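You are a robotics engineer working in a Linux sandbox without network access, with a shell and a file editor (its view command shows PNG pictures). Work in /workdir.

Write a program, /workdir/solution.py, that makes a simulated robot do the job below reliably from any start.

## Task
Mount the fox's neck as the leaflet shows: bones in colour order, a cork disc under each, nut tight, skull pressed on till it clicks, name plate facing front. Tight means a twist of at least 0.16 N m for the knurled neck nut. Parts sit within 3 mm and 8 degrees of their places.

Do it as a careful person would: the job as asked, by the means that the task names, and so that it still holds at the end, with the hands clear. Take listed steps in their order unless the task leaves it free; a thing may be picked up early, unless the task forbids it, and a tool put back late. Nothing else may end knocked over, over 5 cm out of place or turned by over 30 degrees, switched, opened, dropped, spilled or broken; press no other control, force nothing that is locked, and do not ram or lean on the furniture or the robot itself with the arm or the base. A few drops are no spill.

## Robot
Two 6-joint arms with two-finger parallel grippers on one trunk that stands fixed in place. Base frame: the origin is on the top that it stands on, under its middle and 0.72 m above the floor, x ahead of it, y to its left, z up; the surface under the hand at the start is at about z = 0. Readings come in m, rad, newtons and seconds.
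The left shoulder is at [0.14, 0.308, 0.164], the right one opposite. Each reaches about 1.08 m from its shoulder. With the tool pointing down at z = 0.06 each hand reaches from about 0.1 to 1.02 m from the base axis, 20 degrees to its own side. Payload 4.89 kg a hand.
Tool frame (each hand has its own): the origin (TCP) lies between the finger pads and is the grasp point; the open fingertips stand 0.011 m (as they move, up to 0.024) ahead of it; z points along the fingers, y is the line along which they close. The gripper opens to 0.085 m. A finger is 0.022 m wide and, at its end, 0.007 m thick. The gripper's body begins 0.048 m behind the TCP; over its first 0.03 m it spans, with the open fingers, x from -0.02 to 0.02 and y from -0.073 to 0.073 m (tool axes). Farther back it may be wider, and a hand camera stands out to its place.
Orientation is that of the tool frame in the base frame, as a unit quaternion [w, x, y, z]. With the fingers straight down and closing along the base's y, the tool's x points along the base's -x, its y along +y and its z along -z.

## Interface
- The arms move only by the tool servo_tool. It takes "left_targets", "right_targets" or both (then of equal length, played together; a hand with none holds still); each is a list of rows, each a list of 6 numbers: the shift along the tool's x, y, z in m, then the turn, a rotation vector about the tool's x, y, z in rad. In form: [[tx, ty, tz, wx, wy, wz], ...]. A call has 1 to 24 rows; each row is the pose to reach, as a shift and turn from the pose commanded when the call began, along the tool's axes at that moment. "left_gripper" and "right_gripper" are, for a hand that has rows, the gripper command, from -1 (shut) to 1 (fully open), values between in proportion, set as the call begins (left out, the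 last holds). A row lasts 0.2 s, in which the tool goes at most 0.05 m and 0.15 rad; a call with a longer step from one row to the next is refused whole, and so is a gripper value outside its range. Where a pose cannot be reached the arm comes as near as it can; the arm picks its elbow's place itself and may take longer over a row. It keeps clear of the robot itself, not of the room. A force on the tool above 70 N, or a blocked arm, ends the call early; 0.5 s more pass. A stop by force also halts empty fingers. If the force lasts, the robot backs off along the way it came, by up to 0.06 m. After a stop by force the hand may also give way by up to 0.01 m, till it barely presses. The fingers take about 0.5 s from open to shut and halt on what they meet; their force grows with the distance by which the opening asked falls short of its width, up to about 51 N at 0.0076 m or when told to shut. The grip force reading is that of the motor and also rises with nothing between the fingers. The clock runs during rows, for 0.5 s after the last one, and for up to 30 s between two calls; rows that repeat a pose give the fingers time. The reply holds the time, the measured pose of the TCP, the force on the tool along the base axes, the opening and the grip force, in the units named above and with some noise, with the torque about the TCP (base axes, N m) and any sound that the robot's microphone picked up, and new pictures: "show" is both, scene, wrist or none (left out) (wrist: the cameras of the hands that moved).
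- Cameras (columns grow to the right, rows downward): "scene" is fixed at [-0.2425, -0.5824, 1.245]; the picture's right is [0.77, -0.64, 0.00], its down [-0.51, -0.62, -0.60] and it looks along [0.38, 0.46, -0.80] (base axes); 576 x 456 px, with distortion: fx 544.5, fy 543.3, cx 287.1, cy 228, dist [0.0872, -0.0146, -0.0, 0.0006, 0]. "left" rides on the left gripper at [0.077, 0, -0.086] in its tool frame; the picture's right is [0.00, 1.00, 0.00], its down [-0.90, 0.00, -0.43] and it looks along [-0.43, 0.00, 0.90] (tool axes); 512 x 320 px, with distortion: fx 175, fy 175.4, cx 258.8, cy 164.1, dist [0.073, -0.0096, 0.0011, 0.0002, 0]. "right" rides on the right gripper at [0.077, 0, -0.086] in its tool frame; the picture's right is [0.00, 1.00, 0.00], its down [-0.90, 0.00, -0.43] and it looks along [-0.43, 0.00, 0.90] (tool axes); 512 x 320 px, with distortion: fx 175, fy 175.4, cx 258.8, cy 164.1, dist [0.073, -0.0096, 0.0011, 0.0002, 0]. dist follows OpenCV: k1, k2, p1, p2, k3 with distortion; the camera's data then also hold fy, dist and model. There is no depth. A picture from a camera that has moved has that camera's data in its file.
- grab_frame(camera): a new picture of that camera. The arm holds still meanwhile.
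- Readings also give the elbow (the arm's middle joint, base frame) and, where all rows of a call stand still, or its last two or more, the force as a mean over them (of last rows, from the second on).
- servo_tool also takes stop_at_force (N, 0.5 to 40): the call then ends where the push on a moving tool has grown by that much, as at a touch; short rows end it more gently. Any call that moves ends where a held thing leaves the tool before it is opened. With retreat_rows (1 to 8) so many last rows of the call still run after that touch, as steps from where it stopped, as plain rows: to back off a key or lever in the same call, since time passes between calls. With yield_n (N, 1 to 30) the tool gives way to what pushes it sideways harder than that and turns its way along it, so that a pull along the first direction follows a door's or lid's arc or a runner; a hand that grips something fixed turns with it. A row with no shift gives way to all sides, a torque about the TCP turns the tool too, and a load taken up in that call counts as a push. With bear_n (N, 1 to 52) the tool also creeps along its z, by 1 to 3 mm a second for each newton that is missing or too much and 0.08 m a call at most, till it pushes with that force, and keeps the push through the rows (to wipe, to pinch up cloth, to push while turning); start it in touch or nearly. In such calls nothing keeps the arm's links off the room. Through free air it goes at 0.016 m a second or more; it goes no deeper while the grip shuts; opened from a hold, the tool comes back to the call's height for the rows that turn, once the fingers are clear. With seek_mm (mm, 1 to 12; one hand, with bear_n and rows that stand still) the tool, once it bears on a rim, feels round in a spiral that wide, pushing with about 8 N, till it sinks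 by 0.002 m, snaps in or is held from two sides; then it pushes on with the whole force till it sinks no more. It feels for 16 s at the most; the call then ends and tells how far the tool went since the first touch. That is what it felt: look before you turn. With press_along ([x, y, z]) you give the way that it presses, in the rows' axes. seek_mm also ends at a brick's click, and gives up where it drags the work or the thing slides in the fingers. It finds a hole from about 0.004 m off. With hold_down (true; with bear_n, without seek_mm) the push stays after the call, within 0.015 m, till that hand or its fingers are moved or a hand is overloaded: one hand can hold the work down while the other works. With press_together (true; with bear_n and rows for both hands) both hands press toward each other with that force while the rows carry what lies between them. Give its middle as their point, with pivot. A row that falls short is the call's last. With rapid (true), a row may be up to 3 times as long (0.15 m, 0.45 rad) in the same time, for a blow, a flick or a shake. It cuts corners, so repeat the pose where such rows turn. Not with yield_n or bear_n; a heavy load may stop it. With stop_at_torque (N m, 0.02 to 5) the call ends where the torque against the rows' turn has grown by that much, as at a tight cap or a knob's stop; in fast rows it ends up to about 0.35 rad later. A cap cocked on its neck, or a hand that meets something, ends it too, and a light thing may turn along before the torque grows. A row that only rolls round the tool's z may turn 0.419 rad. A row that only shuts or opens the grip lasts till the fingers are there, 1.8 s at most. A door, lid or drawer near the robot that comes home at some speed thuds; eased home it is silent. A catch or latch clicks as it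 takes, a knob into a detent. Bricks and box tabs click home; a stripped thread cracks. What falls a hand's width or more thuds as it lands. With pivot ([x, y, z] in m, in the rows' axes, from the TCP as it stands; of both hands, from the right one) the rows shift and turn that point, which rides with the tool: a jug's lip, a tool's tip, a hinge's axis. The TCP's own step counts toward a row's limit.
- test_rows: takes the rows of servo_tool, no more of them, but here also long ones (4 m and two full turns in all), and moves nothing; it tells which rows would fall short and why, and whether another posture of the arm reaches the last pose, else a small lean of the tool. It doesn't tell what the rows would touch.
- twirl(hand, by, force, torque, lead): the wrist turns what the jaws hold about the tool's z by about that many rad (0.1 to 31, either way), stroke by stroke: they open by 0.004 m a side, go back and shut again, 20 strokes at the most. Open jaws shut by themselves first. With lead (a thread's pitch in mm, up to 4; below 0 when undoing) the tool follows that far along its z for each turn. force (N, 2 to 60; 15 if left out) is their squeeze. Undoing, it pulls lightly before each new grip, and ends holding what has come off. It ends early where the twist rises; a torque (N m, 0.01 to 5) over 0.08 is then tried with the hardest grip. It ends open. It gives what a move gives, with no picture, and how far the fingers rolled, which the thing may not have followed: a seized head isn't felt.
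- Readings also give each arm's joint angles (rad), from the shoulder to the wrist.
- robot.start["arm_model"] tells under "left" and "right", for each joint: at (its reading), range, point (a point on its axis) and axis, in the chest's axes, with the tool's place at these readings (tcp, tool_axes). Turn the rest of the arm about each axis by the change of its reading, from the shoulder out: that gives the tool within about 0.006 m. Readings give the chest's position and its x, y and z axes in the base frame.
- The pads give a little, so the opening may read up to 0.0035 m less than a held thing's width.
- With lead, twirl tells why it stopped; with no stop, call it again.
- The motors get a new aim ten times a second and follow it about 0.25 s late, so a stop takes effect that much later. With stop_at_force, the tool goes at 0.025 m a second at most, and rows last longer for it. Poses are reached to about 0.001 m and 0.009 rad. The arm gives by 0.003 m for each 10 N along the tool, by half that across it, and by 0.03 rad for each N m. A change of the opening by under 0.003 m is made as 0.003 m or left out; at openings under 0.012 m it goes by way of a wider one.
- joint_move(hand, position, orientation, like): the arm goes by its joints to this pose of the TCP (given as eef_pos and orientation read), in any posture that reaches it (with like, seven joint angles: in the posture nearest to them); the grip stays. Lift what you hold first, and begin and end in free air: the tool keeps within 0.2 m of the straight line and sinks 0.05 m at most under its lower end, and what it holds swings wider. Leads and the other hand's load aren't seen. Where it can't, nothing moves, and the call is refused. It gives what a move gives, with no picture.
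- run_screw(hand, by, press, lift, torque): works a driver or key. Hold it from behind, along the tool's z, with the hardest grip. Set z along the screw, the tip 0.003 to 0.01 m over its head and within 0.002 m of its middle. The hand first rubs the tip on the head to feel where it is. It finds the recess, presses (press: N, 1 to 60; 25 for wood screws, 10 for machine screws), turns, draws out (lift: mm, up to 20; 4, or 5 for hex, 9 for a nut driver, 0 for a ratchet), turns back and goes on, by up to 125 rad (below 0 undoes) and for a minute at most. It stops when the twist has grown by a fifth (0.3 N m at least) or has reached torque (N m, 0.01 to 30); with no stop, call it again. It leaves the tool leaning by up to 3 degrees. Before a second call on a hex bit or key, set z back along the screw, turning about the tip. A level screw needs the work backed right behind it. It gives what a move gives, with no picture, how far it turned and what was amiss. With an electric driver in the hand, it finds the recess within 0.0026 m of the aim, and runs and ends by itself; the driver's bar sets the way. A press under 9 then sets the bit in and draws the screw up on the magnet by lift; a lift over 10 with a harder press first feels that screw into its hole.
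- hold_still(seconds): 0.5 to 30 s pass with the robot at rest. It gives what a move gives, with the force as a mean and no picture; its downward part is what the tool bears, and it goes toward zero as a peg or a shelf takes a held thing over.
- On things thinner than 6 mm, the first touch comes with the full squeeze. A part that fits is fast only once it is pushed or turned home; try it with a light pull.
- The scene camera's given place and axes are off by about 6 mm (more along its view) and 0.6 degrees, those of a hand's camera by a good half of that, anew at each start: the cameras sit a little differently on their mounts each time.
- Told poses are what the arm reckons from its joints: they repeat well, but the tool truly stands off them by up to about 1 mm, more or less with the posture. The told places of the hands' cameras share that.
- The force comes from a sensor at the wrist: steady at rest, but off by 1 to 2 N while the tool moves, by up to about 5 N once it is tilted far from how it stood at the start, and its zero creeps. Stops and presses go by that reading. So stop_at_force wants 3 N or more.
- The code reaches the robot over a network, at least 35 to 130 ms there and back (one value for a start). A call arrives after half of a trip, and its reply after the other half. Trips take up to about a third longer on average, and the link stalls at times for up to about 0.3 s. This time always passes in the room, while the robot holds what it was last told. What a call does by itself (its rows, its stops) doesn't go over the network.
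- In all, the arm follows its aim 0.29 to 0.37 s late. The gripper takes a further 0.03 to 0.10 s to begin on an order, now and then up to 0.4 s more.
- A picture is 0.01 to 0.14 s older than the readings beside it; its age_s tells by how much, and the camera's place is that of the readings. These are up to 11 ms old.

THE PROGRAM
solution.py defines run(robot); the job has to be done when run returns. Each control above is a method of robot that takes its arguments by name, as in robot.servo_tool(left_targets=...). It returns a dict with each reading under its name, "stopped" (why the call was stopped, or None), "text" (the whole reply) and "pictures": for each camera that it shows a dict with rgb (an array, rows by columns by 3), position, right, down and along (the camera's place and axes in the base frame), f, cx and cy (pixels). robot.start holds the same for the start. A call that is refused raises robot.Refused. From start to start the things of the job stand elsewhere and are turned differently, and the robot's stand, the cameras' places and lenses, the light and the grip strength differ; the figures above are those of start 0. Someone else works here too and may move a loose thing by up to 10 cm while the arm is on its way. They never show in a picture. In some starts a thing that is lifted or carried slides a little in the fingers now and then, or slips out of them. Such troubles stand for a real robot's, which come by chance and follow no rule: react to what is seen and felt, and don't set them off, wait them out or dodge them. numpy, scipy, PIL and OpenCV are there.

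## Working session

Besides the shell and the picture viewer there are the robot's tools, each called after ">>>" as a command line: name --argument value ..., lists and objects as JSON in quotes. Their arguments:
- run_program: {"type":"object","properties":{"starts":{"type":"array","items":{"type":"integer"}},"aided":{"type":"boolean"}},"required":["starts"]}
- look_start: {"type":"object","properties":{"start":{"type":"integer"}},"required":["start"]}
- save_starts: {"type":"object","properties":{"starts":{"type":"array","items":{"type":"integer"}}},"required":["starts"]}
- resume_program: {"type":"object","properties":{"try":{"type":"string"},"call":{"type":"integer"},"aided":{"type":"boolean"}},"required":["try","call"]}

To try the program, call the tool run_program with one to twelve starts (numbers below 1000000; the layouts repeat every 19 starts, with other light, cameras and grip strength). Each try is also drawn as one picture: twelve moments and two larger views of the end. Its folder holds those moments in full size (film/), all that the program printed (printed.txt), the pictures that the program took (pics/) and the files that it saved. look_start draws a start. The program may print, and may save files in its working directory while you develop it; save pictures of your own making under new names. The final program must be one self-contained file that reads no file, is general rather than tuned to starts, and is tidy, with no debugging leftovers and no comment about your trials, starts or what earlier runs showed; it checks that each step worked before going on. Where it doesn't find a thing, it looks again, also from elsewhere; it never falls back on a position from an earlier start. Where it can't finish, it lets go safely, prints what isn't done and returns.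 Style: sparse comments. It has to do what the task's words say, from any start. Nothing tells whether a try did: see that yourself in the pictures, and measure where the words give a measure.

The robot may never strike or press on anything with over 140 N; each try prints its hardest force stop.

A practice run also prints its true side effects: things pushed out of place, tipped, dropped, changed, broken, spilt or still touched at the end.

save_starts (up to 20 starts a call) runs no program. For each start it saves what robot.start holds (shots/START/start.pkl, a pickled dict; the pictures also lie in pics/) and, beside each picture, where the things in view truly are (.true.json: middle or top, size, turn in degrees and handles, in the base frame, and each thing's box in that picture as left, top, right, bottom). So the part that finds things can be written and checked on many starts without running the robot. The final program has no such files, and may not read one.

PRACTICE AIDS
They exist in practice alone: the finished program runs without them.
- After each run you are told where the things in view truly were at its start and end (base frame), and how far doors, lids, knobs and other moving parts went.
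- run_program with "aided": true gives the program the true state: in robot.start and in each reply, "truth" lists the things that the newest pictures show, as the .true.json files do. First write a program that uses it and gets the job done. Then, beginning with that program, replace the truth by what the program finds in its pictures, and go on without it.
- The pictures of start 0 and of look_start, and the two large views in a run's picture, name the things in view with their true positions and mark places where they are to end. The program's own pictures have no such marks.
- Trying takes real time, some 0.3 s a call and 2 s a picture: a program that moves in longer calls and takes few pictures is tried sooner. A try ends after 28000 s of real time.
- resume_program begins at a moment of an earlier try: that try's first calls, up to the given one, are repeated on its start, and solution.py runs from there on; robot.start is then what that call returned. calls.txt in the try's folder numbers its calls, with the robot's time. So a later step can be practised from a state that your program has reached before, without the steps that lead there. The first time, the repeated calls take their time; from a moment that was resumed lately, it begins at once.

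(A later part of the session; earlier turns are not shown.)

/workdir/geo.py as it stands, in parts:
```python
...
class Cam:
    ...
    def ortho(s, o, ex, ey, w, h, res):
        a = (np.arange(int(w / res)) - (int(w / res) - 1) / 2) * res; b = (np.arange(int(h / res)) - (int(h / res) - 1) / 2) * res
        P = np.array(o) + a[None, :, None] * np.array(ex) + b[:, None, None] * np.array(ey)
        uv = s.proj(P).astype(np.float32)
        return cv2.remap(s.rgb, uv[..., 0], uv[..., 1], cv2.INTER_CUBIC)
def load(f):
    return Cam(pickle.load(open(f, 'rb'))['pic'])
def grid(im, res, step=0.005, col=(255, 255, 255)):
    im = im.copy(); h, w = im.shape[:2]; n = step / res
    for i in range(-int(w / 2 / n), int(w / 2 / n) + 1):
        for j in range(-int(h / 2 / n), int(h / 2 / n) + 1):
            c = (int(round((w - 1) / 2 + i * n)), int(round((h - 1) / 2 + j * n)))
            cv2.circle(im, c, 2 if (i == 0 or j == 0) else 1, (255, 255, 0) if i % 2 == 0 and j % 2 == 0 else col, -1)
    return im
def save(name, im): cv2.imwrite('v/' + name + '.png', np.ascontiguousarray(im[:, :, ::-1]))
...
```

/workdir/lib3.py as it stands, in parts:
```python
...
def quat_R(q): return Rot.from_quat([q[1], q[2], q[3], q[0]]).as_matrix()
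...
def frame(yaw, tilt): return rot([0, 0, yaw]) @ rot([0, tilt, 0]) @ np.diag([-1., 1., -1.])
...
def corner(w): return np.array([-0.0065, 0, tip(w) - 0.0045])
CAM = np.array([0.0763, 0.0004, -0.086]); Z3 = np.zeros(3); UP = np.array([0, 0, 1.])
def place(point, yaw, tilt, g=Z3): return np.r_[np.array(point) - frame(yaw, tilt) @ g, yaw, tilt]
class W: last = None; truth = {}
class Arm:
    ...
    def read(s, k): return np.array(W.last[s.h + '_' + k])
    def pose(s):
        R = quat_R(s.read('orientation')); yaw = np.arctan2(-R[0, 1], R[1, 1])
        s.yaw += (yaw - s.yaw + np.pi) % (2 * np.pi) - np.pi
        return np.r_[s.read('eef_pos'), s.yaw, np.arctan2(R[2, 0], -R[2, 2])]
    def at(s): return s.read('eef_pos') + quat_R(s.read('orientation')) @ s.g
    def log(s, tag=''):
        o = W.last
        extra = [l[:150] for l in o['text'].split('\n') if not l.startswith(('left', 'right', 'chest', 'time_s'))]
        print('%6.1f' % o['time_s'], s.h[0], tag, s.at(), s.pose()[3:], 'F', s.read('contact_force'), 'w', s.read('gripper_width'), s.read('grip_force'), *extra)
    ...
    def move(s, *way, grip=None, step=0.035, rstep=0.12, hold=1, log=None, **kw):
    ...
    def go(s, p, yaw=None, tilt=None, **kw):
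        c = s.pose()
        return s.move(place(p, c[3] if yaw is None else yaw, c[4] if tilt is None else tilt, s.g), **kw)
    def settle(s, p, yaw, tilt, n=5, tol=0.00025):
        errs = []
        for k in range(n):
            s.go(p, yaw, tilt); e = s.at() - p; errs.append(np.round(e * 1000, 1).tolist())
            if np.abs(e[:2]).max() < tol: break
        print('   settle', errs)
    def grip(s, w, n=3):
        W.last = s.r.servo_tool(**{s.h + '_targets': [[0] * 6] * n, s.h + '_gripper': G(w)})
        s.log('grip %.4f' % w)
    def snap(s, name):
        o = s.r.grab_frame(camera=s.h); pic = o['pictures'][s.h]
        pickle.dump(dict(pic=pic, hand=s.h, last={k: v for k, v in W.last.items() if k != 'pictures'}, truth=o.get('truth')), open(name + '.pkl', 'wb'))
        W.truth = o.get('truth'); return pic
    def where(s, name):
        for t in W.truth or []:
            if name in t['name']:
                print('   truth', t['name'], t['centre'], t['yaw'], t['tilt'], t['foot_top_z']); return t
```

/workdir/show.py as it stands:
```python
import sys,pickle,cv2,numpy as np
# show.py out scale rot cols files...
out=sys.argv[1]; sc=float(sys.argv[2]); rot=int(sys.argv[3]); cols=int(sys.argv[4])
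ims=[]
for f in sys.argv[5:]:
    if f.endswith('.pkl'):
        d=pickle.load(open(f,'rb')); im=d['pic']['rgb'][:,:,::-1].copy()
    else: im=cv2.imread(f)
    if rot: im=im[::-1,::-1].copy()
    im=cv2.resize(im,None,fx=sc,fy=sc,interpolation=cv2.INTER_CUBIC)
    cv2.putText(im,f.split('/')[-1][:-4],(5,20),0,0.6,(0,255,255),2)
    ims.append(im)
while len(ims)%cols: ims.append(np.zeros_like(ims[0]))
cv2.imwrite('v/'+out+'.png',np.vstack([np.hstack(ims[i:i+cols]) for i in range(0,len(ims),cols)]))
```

View /workdir/v/b.png

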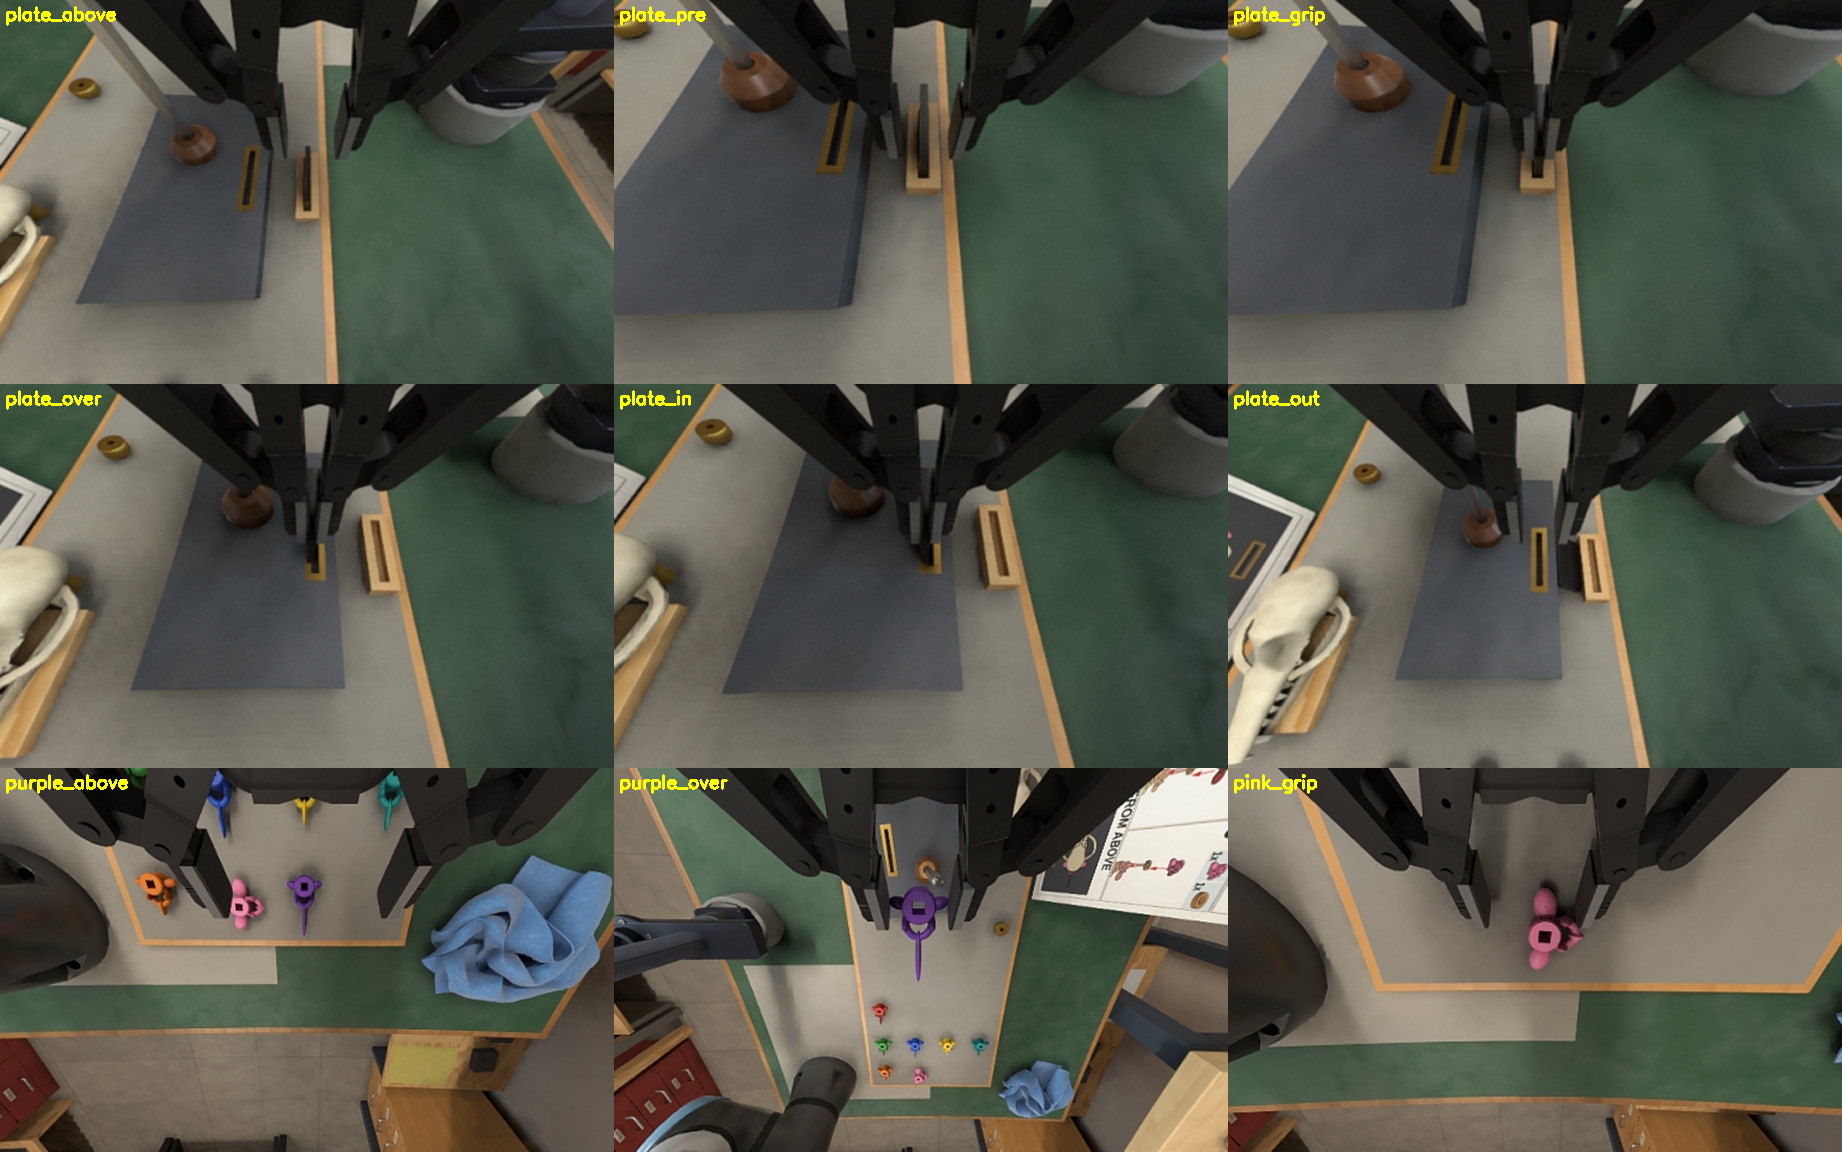

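```bash
cd /workdir && cat > t.py <<'E'
from geo import *
d='runs/009_start0/'
ims=[]
for n,o in [('plate_above',[0.25,0.11,0.033]),('plate_out',[0.25,0.11,0.033]),('plate_in',[0.25,0.11,0.033]),('plate_above',[0.192,0.11,0.043]),('plate_out',[0.192,0.11,0.022])]:
    c=load(d+n+'.pkl'); print(c.p)
    ims.append(grid(c.ortho(o,[1,0,0],[0,-1,0],0.035,0.09,0.0001),0.0001))
save('a',np.hstack(ims))
E
python t.py
cat > body.py <<'E'
T = 0.87
def run(robot):
    L, R = Arm(robot, 'left'), Arm(robot, 'right')
    L.move(np.array([0.33, 0.55, 0.3, 0.6, T]))
    R.go([0.3, 0.08, 0.35], 0, 0); R.go([0.3, 0.08, 0.35], 1.57, T); R.go([0.3, 0.08, 0.30], 1.57, T, hold=3)
    F = frame(1.57, T); cmd = np.zeros(3); p0 = R.read('eef_pos')
    def rel(ds, tag='', **kw):
        nonlocal cmd
        W.last = robot.servo_tool(right_targets=[list(F.T @ np.array(d) * 0.001) + [0, 0, 0] for d in ds], **kw)
        cmd = cmd + ds[-1]
        m = (R.read('eef_pos') - p0) * 1000
        print('%6.1f' % W.last['time_s'], tag, 'cmd', np.round(cmd, 2), 'meas', np.round(m, 1), 'err', np.round(m - cmd, 1), R.read('joint angles'))
        return m
    for k in range(4): rel([[0, 0, 0]] * 2, 'still')
    for ax in range(2):
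        for sg in (1, -1):
            for k in range(7): rel([list(np.eye(3)[ax] * 0.4 * sg)] * 2, 'small')
    for k in range(3):
        rel([[0, 0, 10]] * 2, 'up'); rel([[0, 0, -10]] * 2, 'down')
    for k in range(4):
        rel([[5, 5, 10], [5, 5, 10], [4, 4, 8], [2, 2, 4], [0, 0, 0], [0, 0, 0]], 'loop')
    for k in range(6):
        rel([[5, 5, 10], [5, 5, 10], [4, 4, 8], [2, 2, 4], [0.3, 0, 0], [0.3, 0, 0]], 'loopx')
    for k in range(6):
        rel([[5, 5, 10], [5, 5, 10], [4, 4, 8], [2, 2, 4], [0, 0.3, 0], [0, 0.3, 0]], 'loopy')
    for k in range(3):
        W.last = robot.hold_still(seconds=2); print('hold', (R.read('eef_pos') - p0) * 1000)
    for k in range(8): rel([[0, 0, -2], [0, 0, -4], [0, 0, -6]], 'slow', stop_at_force=5)
E
cat lib3.py body.py > solution.py
```

```text
[0.1925 0.1988 0.207 ]
[0.249  0.2016 0.207 ]
[0.2518 0.1979 0.1594]
[0.1925 0.1988 0.207 ]
[0.249  0.2016 0.207 ]
```

>>> run_program --starts '[0]' --aided true

```text
start 0: the program ran to its end; ended at 98 s after 69 calls; force stops 0; side effects: none; picture: runs/010_start0/film.png
truly, at the start (base frame, m): slate plinth middle [0.29, 0.11, 0.126], turned -90.0 degrees; wooden collar middle [0.363, 0.394, 0.018], turned -58.0 degrees; cork disc middle [0.22, 0.275, 0.02], turned -90.0 degrees; purple neck bone middle [0.367, -0.401, 0.018], turned -90.0 degrees; cork disc middle [0.22, 0.335, 0.02], turned -90.0 degrees; blue neck bone middle [0.291, -0.308, 0.018], turned -90.0 degrees; teal neck bone middle [0.443, -0.305, 0.018], turned -90.0 degrees; cork disc middle [0.28, 0.275, 0.02], turned -90.0 degrees; green neck bone middle [0.215, -0.303, 0.018], turned -90.0 degrees; cork disc middle [0.28, 0.335, 0.02], turned -90.0 degrees; yellow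 neck bone middle [0.367, -0.302, 0.018], turned -90.0 degrees; cork disc middle [0.28, 0.395, 0.02], turned -90.0 degrees; orange neck bone middle [0.215, -0.389, 0.018], turned -90.0 degrees; cork disc middle [0.34, 0.275, 0.02], turned -90.0 degrees; red neck bone middle [0.215, -0.206, 0.018], turned -90.0 degrees; cork disc middle [0.34, 0.335, 0.02], turned -90.0 degrees
truly, at the end (base frame, m): slate plinth middle [0.29, 0.11, 0.126], turned -90.0 degrees; wooden collar middle [0.363, 0.394, 0.018], turned -58.0 degrees; cork disc middle [0.22, 0.275, 0.02], turned -90.0 degrees; purple neck bone middle [0.367, -0.401, 0.018], turned -90.0 degrees; cork disc middle [0.22, 0.335, 0.02], turned -90.0 degrees; blue neck bone middle [0.291, -0.308, 0.018], turned -90.0 degrees; teal neck bone middle [0.443, -0.305, 0.018], turned -90.0 degrees; cork disc middle [0.28, 0.275, 0.02], turned -90.0 degrees; green neck bone middle [0.215, -0.303, 0.018], turned -90.0 degrees; cork disc middle [0.28, 0.335, 0.02], turned -90.0 degrees; yellow neck bone middle [0.367, -0.302, 0.018], turned -90.0 degrees; cork disc middle [0.28, 0.395, 0.02], turned -90.0 degrees; orange neck bone middle [0.215, -0.389, 0.018], turned -90.0 degrees; cork disc middle [0.34, 0.275, 0.02], turned -90.0 degrees; red neck bone middle [0.215, -0.206, 0.018], turned -90.0 degrees; cork disc middle [0.34, 0.335, 0.02], turned -90.0 degrees
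56]
  61.6 loopx cmd [0.6 0.  0. ] meas [ 1.1 -0.3 -0.1] err [ 0.5 -0.3 -0.1] [ 1.045  0.635  0.     0.881  0.719  1.963 -0.356]
  63.5 loopx cmd [0.9 0.  0. ] meas [ 1.2 -0.2 -0.1] err [ 0.3 -0.2 -0.1] [ 1.045  0.635  0.     0.88   0.717  1.963 -0.356]
  65.3 loopx cmd [1.2 0.  0. ] meas [ 1.1 -0.4 -0.3] err [-0.1 -0.4 -0.3] [ 1.045  0.634  0.     0.881  0.719  1.963 -0.356]
  67.2 loopx cmd [1.5 0.  0. ] meas [ 2.  -0.3  0.1] err [ 0.5 -0.3  0.1] [ 1.045  0.635  0.     0.88   0.719  1.963 -0.358]
  69.0 loopx cmd [1.8 0.  0. ] meas [ 2.  -0.4 -0.1] err [ 0.2 -0.4 -0.1] [ 1.045  0.635  0.     0.881  0.719  1.963 -0.358]
  70.9 loopy cmd [1.8 0.3 0. ] meas [2.  0.  0.1] err [ 0.2 -0.3  0.1] [ 1.045  0.635  0.     0.878  0.717  1.963 -0.358]
  72.7 loopy cmd [1.8 0.6 0. ] meas [ 2.3  0.4 -0.6] err [ 0.5 -0.2 -0.6] [ 1.045  0.637  0.     0.876  0.717  1.963 -0.358]
  74.6 loopy cmd [1.8 0.9 0. ] meas [ 1.9  0.7 -0.6] err [ 0.1 -0.2 -0.6] [ 1.045  0.639  0.     0.876  0.717  1.963 -0.358]
  76.4 loopy cmd [1.8 1.2 0. ] meas [ 2.   1.2 -0.4] err [ 0.2  0.  -0.4] [ 1.045  0.639  0.     0.873  0.716  1.963 -0.356]
  78.3 loopy cmd [1.8 1.5 0. ] meas [ 2.2  1.4 -0.5] err [ 0.4 -0.1 -0.5] [ 1.045  0.641  0.     0.873  0.716  1.963 -0.356]
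  80.2 loopy cmd [1.8 1.8 0. ] meas [ 2.2  1.8 -0.2] err [ 0.4  0.  -0.2] [ 1.047  0.641  0.     0.871  0.714  1.963 -0.356]
hold [ 2.2  1.8 -0.2]
hold [ 2.2  1.8 -0.2]
hold [ 2.2  1.8 -0.2]
  89.0 slow cmd [ 1.8  1.8 -6. ] meas [ 2.3  1.7 -6.1] err [ 0.5 -0.1 -0.1] [ 1.047  0.641  0.     0.887  0.73   1.963 -0.356]
  90.3 slow cmd [  1.8   1.8 -12. ] meas [  2.    1.7 -12.5] err [ 0.2 -0.1 -0.5] [ 1.047  0.639  0.     0.904  0.747  1.963 -0.356]
  91.5 slow cmd [  1.8   1.8 -18. ] meas [  2.3   1.9 -19. ] err [ 0.5  0.1 -1. ] [ 1.047  0.639  0.     0.922  0.763  1.963 -0.356]
  92.8 slow cmd [  1.8   1.8 -24. ] meas [  2.2   1.7 -24.6] err [ 0.4 -0.1 -0.6] [ 1.047  0.639  0.     0.935  0.777  1.963 -0.356]
  94.0 slow cmd [  1.8   1.8 -30. ] meas [  2.1   1.8 -30.8] err [ 0.3  0.  -0.8] [ 1.047  0.639  0.     0.951  0.794  1.963 -0.356]
  95.3 slow cmd [  1.8   1.8 -36. ] meas [  2.    1.6 -37. ] err [ 0.2 -0.2 -1. ] [ 1.047  0.641  0.     0.967  0.808  1.963 -0.356]
  96.5 slow cmd [  1.8   1.8 -42. ] meas [  2.3   1.5 -43. ] err [ 0.5 -0.3 -1. ] [ 1.047  0.641  0.     0.981  0.824  1.963 -0.356]
  97.8 slow cmd [  1.8   1.8 -48. ] meas [  2.3   1.8 -48.7] err [ 0.5  0.  -0.7] [ 1.047  0.642  0.     0.993  0.838  1.963 -0.356]
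```

View /workdir/v/a.png

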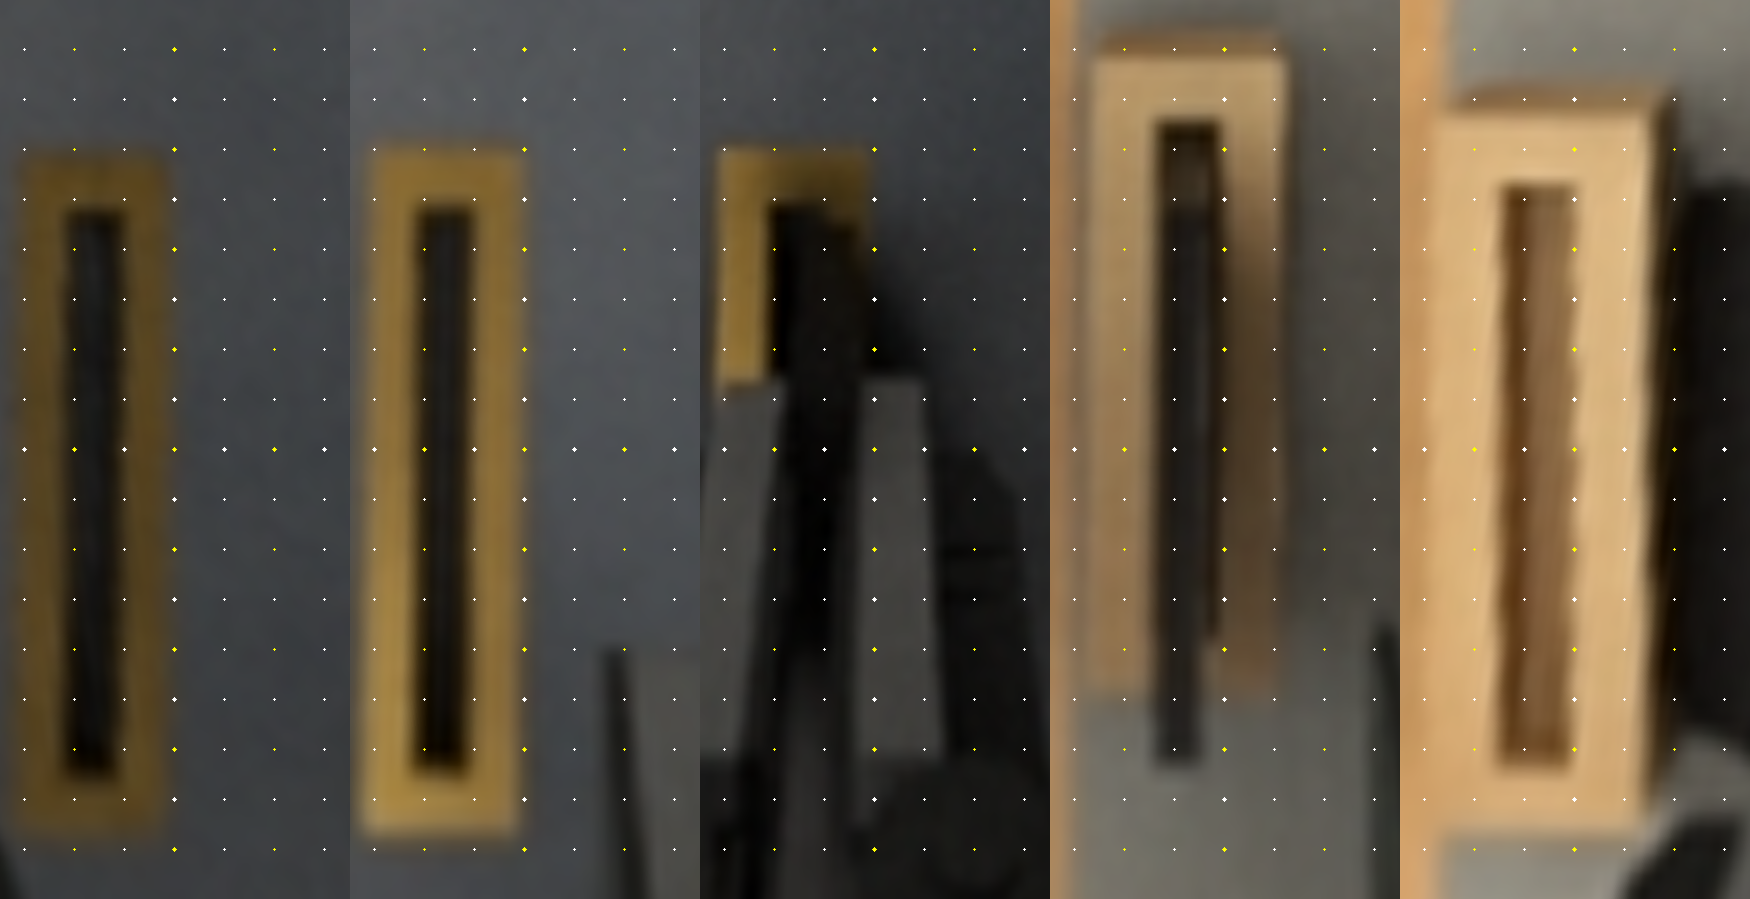

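```bash
cd /workdir && head -44 runs/010_start0/printed.txt | sed 's/  */ /g' | cut -c1-150
```

```text
 11.7 still cmd [0. 0. 0.] meas [-0.1 0. 0. ] err [-0.1 0. 0. ] [ 1.047 0.634 0. 0.883 0.719 1.962 -0.356]
 12.7 still cmd [0. 0. 0.] meas [-0.1 0. 0. ] err [-0.1 0. 0. ] [ 1.047 0.634 0. 0.883 0.719 1.962 -0.356]
 13.8 still cmd [0. 0. 0.] meas [-0.1 0. 0. ] err [-0.1 0. 0. ] [ 1.047 0.634 0. 0.883 0.719 1.962 -0.356]
 14.8 still cmd [0. 0. 0.] meas [-0.1 0. 0. ] err [-0.1 0. 0. ] [ 1.047 0.634 0. 0.883 0.719 1.962 -0.356]
 15.9 small cmd [0.4 0. 0. ] meas [-0.1 0. 0. ] err [-0.5 0. 0. ] [ 1.047 0.634 0. 0.883 0.719 1.962 -0.356]
 16.9 small cmd [0.8 0. 0. ] meas [1.4 0. 0. ] err [0.6 0. 0. ] [ 1.045 0.635 0. 0.88 0.719 1.963 -0.358]
 17.9 small cmd [1.2 0. 0. ] meas [1.4 0. 0. ] err [0.2 0. 0. ] [ 1.045 0.635 0. 0.88 0.719 1.963 -0.358]
 19.0 small cmd [1.6 0. 0. ] meas [1.4 0. 0. ] err [-0.2 0. 0. ] [ 1.045 0.635 0. 0.88 0.719 1.963 -0.358]
 20.1 small cmd [2. 0. 0.] meas [ 2.7 0.2 -0.1] err [ 0.7 0.2 -0.1] [ 1.044 0.637 0. 0.876 0.717 1.963 -0.358]
 21.1 small cmd [2.4 0. 0. ] meas [ 2.6 0.2 -0.1] err [ 0.2 0.2 -0.1] [ 1.044 0.637 0. 0.878 0.717 1.963 -0.358]
 22.1 small cmd [2.8 0. 0. ] meas [ 2.7 0.2 -0.1] err [-0.1 0.2 -0.1] [ 1.044 0.637 0. 0.878 0.717 1.963 -0.358]
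 23.2 small cmd [2.4 0. 0. ] meas [ 2.7 0.2 -0.1] err [ 0.3 0.2 -0.1] [ 1.044 0.637 0. 0.878 0.717 1.963 -0.358]
 24.2 small cmd [2. 0. 0.] meas [ 2.6 0.2 -0.1] err [ 0.6 0.2 -0.1] [ 1.044 0.637 0. 0.878 0.717 1.963 -0.358]
 25.3 small cmd [1.6 0. 0. ] meas [ 1.4 -0.1 -0.1] err [-0.2 -0.1 -0.1] [ 1.045 0.635 0. 0.88 0.719 1.963 -0.358]
 26.4 small cmd [1.2 0. 0. ] meas [ 1.5 -0.1 -0.1] err [ 0.3 -0.1 -0.1] [ 1.045 0.635 0. 0.88 0.719 1.963 -0.358]
 27.4 small cmd [0.8 0. 0. ] meas [ 1.5 -0.1 -0.1] err [ 0.7 -0.1 -0.1] [ 1.045 0.635 0. 0.88 0.719 1.963 -0.358]
 28.4 small cmd [0.4 0. 0. ] meas [ 0.1 -0.1 -0.3] err [-0.3 -0.1 -0.3] [ 1.047 0.634 0. 0.883 0.719 1.962 -0.356]
 29.5 small cmd [0. 0. 0.] meas [ 0.2 -0.1 -0.3] err [ 0.2 -0.1 -0.3] [ 1.047 0.634 0. 0.883 0.719 1.962 -0.356]
 30.6 small cmd [0. 0.4 0. ] meas [ 0.2 -0.1 -0.3] err [ 0.2 -0.5 -0.3] [ 1.047 0.634 0. 0.883 0.719 1.962 -0.356]
 31.6 small cmd [0. 0.8 0. ] meas [ 0.7 0.5 -0.4] err [ 0.7 -0.3 -0.4] [ 1.047 0.637 0. 0.878 0.717 1.962 -0.356]
 32.7 small cmd [0. 1.2 0. ] meas [ 0. 1.3 -0.4] err [-0. 0.1 -0.4] [ 1.049 0.637 0. 0.876 0.716 1.962 -0.354]
 33.7 small cmd [0. 1.6 0. ] meas [ 0.1 1.3 -0.4] err [ 0.1 -0.3 -0.4] [ 1.049 0.637 0. 0.876 0.716 1.962 -0.354]
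 34.8 small cmd [0. 2. 0.] meas [ 0.5 2.1 -0.4] err [ 0.5 0.1 -0.4] [ 1.049 0.641 0. 0.871 0.714 1.962 -0.356]
 35.8 small cmd [0. 2.4 0. ] meas [-0.2 2.5 -0.3] err [-0.2 0.1 -0.3] [ 1.049 0.642 0. 0.869 0.714 1.96 -0.354]
 36.9 small cmd [0. 2.8 0. ] meas [-0.2 2.5 -0.3] err [-0.2 -0.3 -0.3] [ 1.049 0.642 0. 0.869 0.714 1.96 -0.354]
 37.9 small cmd [0. 2.4 0. ] meas [-0.2 2.5 -0.3] err [-0.2 0.1 -0.3] [ 1.049 0.642 0. 0.869 0.714 1.96 -0.354]
 39.0 small cmd [0. 2. 0.] meas [ 0.6 1.9 -0.2] err [ 0.6 -0.1 -0.2] [ 1.049 0.641 0. 0.871 0.716 1.962 -0.356]
 40.0 small cmd [0. 1.6 0. ] meas [ 0.6 2. -0.2] err [ 0.6 0.4 -0.2] [ 1.049 0.641 0. 0.871 0.716 1.962 -0.356]
 41.1 small cmd [0. 1.2 0. ] meas [ 0.2 1.3 -0.5] err [ 0.2 0.1 -0.5] [ 1.049 0.637 0. 0.876 0.717 1.962 -0.354]
 42.1 small cmd [0. 0.8 0. ] meas [ 0.2 1.3 -0.6] err [ 0.2 0.5 -0.6] [ 1.049 0.637 0. 0.876 0.717 1.962 -0.354]
 43.2 small cmd [0. 0.4 0. ] meas [ 1. 0.7 -0.6] err [ 1. 0.3 -0.6] [ 1.047 0.637 0. 0.878 0.717 1.962 -0.356]
 44.2 small cmd [0. 0. 0.] meas [ 0.2 -0.2 -0.6] err [ 0.2 -0.2 -0.6] [ 1.047 0.634 0. 0.883 0.719 1.962 -0.356]
 45.3 up cmd [ 0. 0. 10.] meas [0.2 0. 9.7] err [ 0.2 -0. -0.3] [ 1.047 0.635 0. 0.853 0.693 1.962 -0.356]
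 46.3 down cmd [0. 0. 0.] meas [0.1 0. 0.3] err [ 0.1 -0. 0.3] [ 1.047 0.634 0. 0.881 0.717 1.962 -0.356]
 47.4 up cmd [ 0. 0. 10.] meas [0.4 0.1 9.5] err [ 0.4 0.1 -0.5] [ 1.047 0.635 0. 0.853 0.693 1.962 -0.356]
 48.4 down cmd [0. 0. 0.] meas [ 0.2 -0.1 0. ] err [ 0.2 -0.1 0. ] [ 1.047 0.634 0. 0.881 0.717 1.962 -0.356]
 49.5 up cmd [ 0. 0. 10.] meas [0.2 0.1 9.9] err [ 0.2 0.1 -0.1] [ 1.047 0.635 0. 0.853 0.691 1.962 -0.356]
 50.5 down cmd [0. 0. 0.] meas [ 0.2 -0.1 -0.1] err [ 0.2 -0.1 -0.1] [ 1.047 0.634 0. 0.881 0.719 1.962 -0.356]
 52.4 loop cmd [0. 0. 0.] meas [0.2 0.1 0.3] err [0.2 0.1 0.3] [ 1.047 0.635 0. 0.88 0.717 1.962 -0.356]
 54.2 loop cmd [0. 0. 0.] meas [ 0.2 0.3 -0.3] err [ 0.2 0.3 -0.3] [ 1.047 0.635 0. 0.88 0.717 1.962 -0.356]
 56.1 loop cmd [0. 0. 0.] meas [ 0.3 0.4 -0.1] err [ 0.3 0.4 -0.1] [ 1.047 0.635 0. 0.88 0.717 1.962 -0.356]
 57.9 loop cmd [0. 0. 0.] meas [ 0.3 0.3 -0.1] err [ 0.3 0.3 -0.1] [ 1.047 0.635 0. 0.88 0.717 1.962 -0.356]
 59.8 loopx cmd [0.3 0. 0. ] meas [ 1.1 -0.3 -0.1] err [ 0.8 -0.3 -0.1] [ 1.045 0.635 0. 0.88 0.719 1.963 -0.356]
 61.6 loopx cmd [0.6 0. 0. ] meas [ 1.1 -0.3 -0.1] err [ 0.5 -0.3 -0.1] [ 1.045 0.635 0. 0.881 0.719 1.963 -0.356]
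```

```bash
cd /workdir && cat > body.py <<'E'
T = 0.87
BONES = dict(purple=(0.367, -0.379), blue=(0.291, -0.29), teal=(0.443, -0.29), green=(0.215, -0.29), yellow=(0.367, -0.29), orange=(0.215, -0.378), red=(0.215, -0.19), pink=(0.291, -0.38))
def run(robot):
    L, R = Arm(robot, 'left'), Arm(robot, 'right')
    def look(A, c, yaw, tilt, name, **kw):
        A.move(place(c, yaw, tilt, CAM), hold=2, **kw); A.snap(name)
    def up(A, z=0.33):
        p = A.pose(); p[2] = z; A.move(p)
    def rel(A, d, n=8, **kw):
        F = quat_R(A.read('orientation'))
        W.last = robot.servo_tool(**{A.h + '_targets': [list(F.T @ np.array(d) * (i + 1) / n) + [0, 0, 0] for i in range(n)]}, **kw); A.log('rel')
    def seek(A, n, mm):
        W.last = robot.servo_tool(**{A.h + '_targets': [[0] * 6] * 3}, bear_n=n, seek_mm=mm); A.log('seek'); print([l for l in W.last['text'].split('\n') if not l.startswith(('left', 'right', 'chest', 'time_s'))])
    up(R, 0.35); up(L, 0.35)
    R.move(np.array([0.4, -0.25, 0.35, 0, 0.3]))
    look(R, [0.39, -0.24, 0.38], 0, 0.3, 'r_survey')
    look(L, [0.39, 0.26, 0.40], 0, 0.3, 'l_survey'); col = L.where('collar')
    look(L, [0.39, 0.08, 0.44], 0, 0.3, 'l_survey2')
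    up(L); L.g = corner(0.085)
    L.go([0.34, 0.30, 0.3], 0.6, T); L.go([0.34, 0.335, 0.075], 0.6, T); L.snap('l_disc0')
    L.go([0.22, 0.395, 0.075], 0.3, T); L.snap('l_disc1')
    L.go([0.28, 0.275, 0.075], 0.6, T, grip=0.04, hold=3); L.snap('l_disc2')
    L.go([0.28, 0.275, 0.02], 0.6, T, stop_at_force=5, step=0.005); L.snap('l_disc3'); L.grip(0.018); L.go([0.28, 0.275, 0.26], 0.6, T)
    L.go([0.3, 0.08, 0.26], 1.0, T); L.snap('l_disc_over'); L.where('disc'); L.go([0.28, 0.275, 0.26], 0.6, T); L.go([0.28, 0.275, 0.04], 0.6, T)
    L.go([0.28, 0.275, 0.021], 0.6, T, stop_at_force=5, step=0.005); L.grip(0.04); L.go([0.28, 0.275, 0.1], 0.6, T); L.grip(0.085)
    if col and col['centre'][1] > 0.25:
        c = col['centre']; yw = 0.7 if c[0] < 0.38 else 1.3
        L.go([c[0], c[1], 0.1], yw, T); L.go([c[0], c[1], 0.075], yw, T); L.snap('l_collar')
    up(L, 0.28); yaw = 1.0; u = np.array([np.cos(yaw), np.sin(yaw), 0]); v = np.array([-u[1], u[0], 0])
    def rodviews(A, yaw, tag):
        u = np.array([np.cos(yaw), np.sin(yaw), 0]); v = np.array([-u[1], u[0], 0]); r = np.array([0.3, 0.08, 0.33])
        A.move(place(r + u * 0.12 + UP * 0.08, yaw, T, CAM))
        look(A, r + u * 0.12 + v * 0.08, yaw, T, tag + '0'); look(A, r + u * 0.12 - v * 0.08, yaw, T, tag + '1')
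        A.move(place(r + u * 0.12, yaw, T, CAM)); look(A, r + u * 0.065, yaw, T, tag + '2'); A.move(place(r + u * 0.12 + UP * 0.09, yaw, T, CAM))
    rodviews(L, 1.0, 'l_rod')
    L.g = Z3; L.go([0.33, 0.15, 0.33], 0, 0.2); L.go([0.33, 0.12, 0.33], -1.57, 0)
    L.go([0.43, 0.10, 0.3], -1.57, 0); look(L, [0.43, 0.18, 0.22], -1.57, 0, 'l_skull0')
    L.go([0.43, 0.149, 0.11], -1.57, 0); L.snap('l_skull1'); up(L)
    L.go([0.19, 0.122, 0.33], -1.57, 0, grip=0.03); look(L, [0.15, 0.13, 0.2], -1.57, 0, 'l_plate0'); look(L, [0.192, 0.15, 0.19], -1.57, 0, 'l_plate1')
    L.go([0.192, 0.122, 0.09], -1.57, 0); L.snap('l_plate2'); L.go([0.192, 0.122, 0.054], -1.57, 0, stop_at_force=5, step=0.005, log='at'); L.grip(0.0); L.snap('l_plate_grip')
    L.go([0.192, 0.122, 0.095], -1.57, 0, step=0.008); L.go([0.215, 0.10, 0.095], -1.57, 0); L.snap('l_slot0'); L.go([0.215, 0.122, 0.095], -1.57, 0)
    L.settle(np.array([0.246, 0.122, 0.08]), -1.57, 0, n=8, tol=0.0003); L.snap('l_plate_over')
    rel(L, [0, 0, -0.025], stop_at_force=4)
    if L.at()[2] > 0.069: seek(L, 8, 2)
    L.snap('l_plate_in'); L.grip(0.02); rel(L, [0, 0, 0.05], 3); L.snap('l_plate_out'); L.where('plate'); up(L)
    L.go([0.33, 0.3, 0.33], 0, 0.3); L.move(np.array([0.33, 0.55, 0.3, 0.6, T]))
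    R.g = corner(0.085)
    R.go([0.33, -0.1, 0.06], 0, T); R.snap('r_fing0'); R.grip(0.04); R.snap('r_fing1'); R.grip(0.085)
    R.go([0.44, 0.0, 0.1], -0.6, T); R.go([0.44, 0.0, 0.07], -0.6, T); R.snap('r_nut'); R.go([0.33, -0.25, 0.12], 0, T)
    for name in ['red', 'green', 'orange', 'pink', 'purple', 'teal', 'yellow', 'blue']:
        R.go(np.r_[BONES[name], 0.075], 1.0 if name == 'red' else 1.57, T, hold=2); R.snap('r_' + name)
    up(R, 0.3); rodviews(R, 1.57, 'r_rod')
    R.g = Z3; R.go([0.35, -0.05, 0.33], 0, 0.3); R.go([0.35, -0.15, 0.33], -1.57, T); rodviews(R, -1.57, 'r_rodb')
    R.go([0.4, -0.05, 0.33], -1.0, 0, grip=0.045); R.go([0.44, 0, 0.08], -1.0, 0); R.snap('r_nut1')
    R.go([0.44, 0, 0.0355], -1.0, 0, stop_at_force=5, step=0.005, log='nut'); R.grip(0.0); R.snap('r_nut_grip')
    R.go([0.44, 0, 0.29], -1.0, 0); R.settle(np.array([0.3007, 0.0807, 0.275]), -1.0, 0); R.snap('r_nut_over')
    rel(R, [0, 0, -0.03], stop_at_force=4)
    if R.at()[2] > 0.262: seek(R, 8, 2)
    R.snap('r_nut_on'); rel(R, [0, 0, 0.04]); R.go([0.44, 0, 0.29], -1.0, 0); R.go([0.44, 0, 0.05], -1.0, 0); R.go([0.44, 0, 0.035], -1.0, 0, stop_at_force=5, step=0.005); R.grip(0.045)
    up(R); R.move(np.array([0.33, -0.3, 0.3, 0, T]))
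    L.go([0.35, 0.3, 0.33], 0, 0); L.go([0.43, 0.149, 0.33], -1.57, 0, grip=0.07); L.go([0.43, 0.149, 0.09], -1.57, 0)
    L.go([0.43, 0.149, 0.052], -1.57, 0, stop_at_force=5, step=0.005, log='skull'); L.snap('l_skull_pre'); L.grip(0.0); L.snap('l_skull_grip'); L.where('skull')
    L.go([0.43, 0.149, 0.31], -1.57, 0); L.settle(np.array([0.30, 0.088, 0.295]), -1.57, 0); L.snap('l_skull_over'); L.where('skull')
    rel(L, [0, 0, -0.025], stop_at_force=4); seek(L, 45, 4); L.snap('l_skull_on'); L.where('skull')
    L.grip(0.07); rel(L, [0, 0, 0.06], 4); L.snap('l_skull_out'); L.where('skull')
E
cat lib3.py body.py > solution.py
```

```text
(no output)
```

>>> run_program --starts '[8]' --aided true

```text
start 8: the program ran to its end; ended at 257 s after 163 calls; force stops 0; side effects: none; picture: runs/011_start8/film.png
truly, at the start (base frame, m): slate plinth middle [0.29, 0.11, 0.126], turned -90.0 degrees; wooden collar middle [0.425, 0.326, 0.018], turned 5.0 degrees; purple neck bone middle [0.367, -0.401, 0.018], turned -90.0 degrees; blue neck bone middle [0.291, -0.308, 0.018], turned -90.0 degrees; teal neck bone middle [0.443, -0.305, 0.018], turned -90.0 degrees; green neck bone middle [0.215, -0.303, 0.018], turned -90.0 degrees; yellow neck bone middle [0.376, -0.292, 0.018], turned 135.0 degrees; orange neck bone middle [0.215, -0.389, 0.018], turned -90.0 degrees; cork disc middle [0.34, 0.275, 0.02], turned -90.0 degrees; red neck bone middle [0.215, -0.206, 0.018], turned -90.0 degrees; cork disc middle [0.34, 0.335, 0.02], turned -90.0 degrees; pink neck bone middle [0.291, -0.386, 0.018], turned -90.0 degrees; knurled neck nut middle [0.44, 0.0, 0.016], turned -90.0 degrees; vixen skull middle [0.43, 0.187, 0.035], turned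 -90.0 degrees; fox neck leaflet middle [0.595, 0.25, 0.133], turned -90.0 degrees; fox neck board middle [0.33, 0.0, 0.013], turned -90.0 degrees
truly, at the end (base frame, m): slate plinth middle [0.29, 0.109, 0.126], turned -90.0 degrees; wooden collar middle [0.425, 0.326, 0.018], turned 5.0 degrees; cork disc middle [0.22, 0.275, 0.02], turned -90.0 degrees; purple neck bone middle [0.367, -0.401, 0.018], turned -90.0 degrees; blue neck bone middle [0.291, -0.308, 0.018], turned -90.0 degrees; teal neck bone middle [0.443, -0.305, 0.018], turned -90.0 degrees; cork disc middle [0.28, 0.275, 0.02], turned -90.0 degrees; green neck bone middle [0.215, -0.303, 0.018], turned -90.0 degrees; yellow neck bone middle [0.376, -0.292, 0.018], turned 135.0 degrees; cork disc middle [0.28, 0.395, 0.02], turned -90.0 degrees; orange neck bone middle [0.215, -0.389, 0.018], turned -90.0 degrees; cork disc middle [0.34, 0.275, 0.02], turned -90.0 degrees; red neck bone middle [0.215, -0.206, 0.018], turned -90.0 degrees; pink neck bone middle [0.291, -0.386, 0.018], turned -90.0 degrees; fox name plate middle [0.245, 0.11, 0.039], turned -90.0 degrees; knurled neck nut middle [0.44, 0.0, 0.016], turned -92.0 degrees
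ip 0.0000 [0.4401 0.0005 0.0356] [-0.9971  0.0002] F [-0.4 -0.1 -0.2] w 0.0249 45.7
   settle [[-0.1, 0.5, 1.0], [0.7, -0.4, -0.5], [0.1, 0.5, 0.4], [0.1, 0.5, 0.4], [-0.3, -0.9, -1.0]]
 194.6 r rel [0.3005 0.08   0.2685] [-0.9989 -0.0045] F [-0.1  0.  -0.4] w 0.0249 45.3 stopped in row 4 (right hand): the force on the tool changed by as much as was asked; the commanded pose now lies on the row's line, as far along as t
 200.2 r seek [0.2999 0.0797 0.2516] [-0.9971 -0.0016] F [0.5 0.4 1.2] w 0.0249 46.3 the right tool went since the first touch: [0.0001, -0.0003, 0.0] stopped in row 3 (right hand): it sank and bears again, or is held from two sides; the commanded pose is now the measured one
['the right tool went since the first touch: [0.0001, -0.0003, 0.0]', 'stopped in row 3 (right hand): it sank and bears again, or is held from two sides; the commanded pose is now the measured one']
 202.7 r rel [0.2994 0.0799 0.2914] [-0.9971 -0.0024] F [ 0.1  0.5 -1.4] w 0.0249 45.8
 210.5 r grip 0.0450 [0.4401 0.0001 0.0347] [-0.9988  0.0062] F [-0.9  0.3 -0.2] w 0.0448 0.0
 228.4 l skull [0.4303 0.1489 0.0522] [-1.5765  0.    ] F [-0.1 -0.2  0. ] w 0.0703 0.1
 230.2 l grip 0.0000 [0.4306 0.1486 0.0529] [-1.5765 -0.    ] F [0.1 0.  3.3] w 0.042 45.3
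   truth vixen skull [0.432, 0.195, 0.035] -92.0 0 [0.012, 0.058]
   settle [[0.5, 0.0, 0.4], [0.2, -0.4, -0.1], [-0.2, 0.3, 0.4], [0.1, -0.8, 0.0], [-0.4, 0.0, -0.1]]
   truth vixen skull [0.301, 0.135, 0.277] -91.0 1 [0.254, 0.3]
 243.8 l rel [0.3002 0.0885 0.2829] [-1.5694 -0.    ] F [ 0.1 -0.4  0.3] w 0.042 45.1 stopped in row 6 (left hand): the force on the tool changed by as much as was asked; the commanded pose now lies on the row's line, as far along as th
 252.9 l seek [0.2929 0.0955 0.2311] [-1.5762  0.0311] F [ 0.2 -0.1 -0.4] w 0.0 37.2 the left tool went since the first touch: [-0.007, 0.0067, -0.052] heard: thud stopped in row 3 (left hand): the held thing left the tool; the commanded pose is now the measured one
['the left tool went since the first touch: [-0.007, 0.0067, -0.052]', 'heard: thud', 'stopped in row 3 (left hand): the held thing left the tool; the commanded pose is now the measured one']
   truth vixen skull [0.197, 0.001, 0.057] 117.0 83 [-0.015, 0.129]
 255.0 l grip 0.0700 [0.2929 0.0955 0.2312] [-1.5762  0.0339] F [ 0.1 -0.1 -0.2] w 0.07 0.1
 256.6 l rel [0.2928 0.0956 0.2917] [-1.5762  0.0311] F [ 0.  -0.8 -0.1] w 0.07 0.1
   truth vixen skull [0.231, -0.03, 0.037] 106.0 61 [-0.021, 0.095]
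```

```bash
cd /workdir; d=runs/011_start8; grep -v '^\[' $d/printed.txt | head -16 | cut -c1-260; python show.py b 0.9 1 4 $d/r_survey.pkl $d/l_survey.pkl $d/l_survey2.pkl $d/l_disc0.pkl $d/l_rod0.pkl $d/l_rod2.pkl $d/r_rod0.pkl $d/r_rod2.pkl $d/r_rodb1.pkl $d/l_skull0.pkl $d/l_skull1.pkl $d/l_skull_pre.pkl $d/l_skull_grip.pkl $d/l_skull_over.pkl $d/l_plate0.pkl $d/l_plate1.pkl $d/l_slot0.pkl $d/l_plate_out.pkl $d/r_nut.pkl $d/r_nut_over.pkl
```

```text
   truth wooden collar [0.425, 0.326, 0.018] 5.0 0 [0.009, 0.027]
  26.5 l STOP None [0.2801 0.2749 0.0229] [0.6067 0.8693] F [ 0.8 -0.2  2. ] w 0.0403 0.0 stopped in row 12 (left hand): the force on the tool changed by as much as was asked; the commanded pose now lies on the row's line, as far along as t
  28.3 l grip 0.0180 [0.2805 0.2751 0.0237] [0.6062 0.867 ] F [2.2 1.9 7.1] w 0.0227 18.3
   truth cork disc [0.3, 0.08, 0.257] -67.0 0 [0.255, 0.259]
  39.5 l STOP None [0.2805 0.2754 0.0239] [0.5967 0.8692] F [0.9 0.3 0.7] w 0.0227 17.3 stopped in row 5 (left hand): the force on the tool changed by as much as was asked; the commanded pose now lies on the row's line, as far along as th
  41.5 l grip 0.0400 [0.2804 0.2754 0.0239] [0.5967 0.8692] F [0.7 0.4 0.3] w 0.0395 0.0
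  44.9 l grip 0.0850 [0.2804 0.2753 0.0998] [0.5967 0.8692] F [0.6 0.1 0.4] w 0.0848 0.0
  88.6 l at [0.1916 0.1214 0.054 ] [-1.5708  0.0014] F [ 0.1 -0.1 -0.2] w 0.0305 0.1
  90.2 l grip 0.0000 [0.1916 0.1214 0.0541] [-1.5708  0.0014] F [-0.5 -0.1  0.8] w 0.0048 43.1
   settle [[0.2, -0.2, 0.9]]
  98.7 l rel [0.2464 0.1217 0.064 ] [-1.5708 -0.0028] F [ 0.3 -0.1  1. ] w 0.0048 42.9 stopped in row 8 (left hand): the force on the tool changed by as much as was asked; the commanded pose now lies on the row's line, as far along as th
 100.5 l grip 0.0200 [0.2464 0.1217 0.064 ] [-1.5708 -0.0028] F [0.4 0.  0.3] w 0.0199 0.1
 101.9 l rel [0.2463 0.122  0.1139] [-1.5708 -0.0028] F [ 0.1  0.2 -0.2] w 0.0199 0.0
   truth fox name plate [0.246, 0.11, 0.039] -90.0 0 [0.024, 0.053]
 115.2 r grip 0.0400 [ 0.3301 -0.1001  0.0602] [0.     0.8647] F [ 1.8 -2.  -2.7] w 0.04 0.1
 117.2 r grip 0.0850 [ 0.3301 -0.1001  0.0602] [0.     0.8647] F [ 1.9 -2.3 -2.8] w 0.0848 0.1
```

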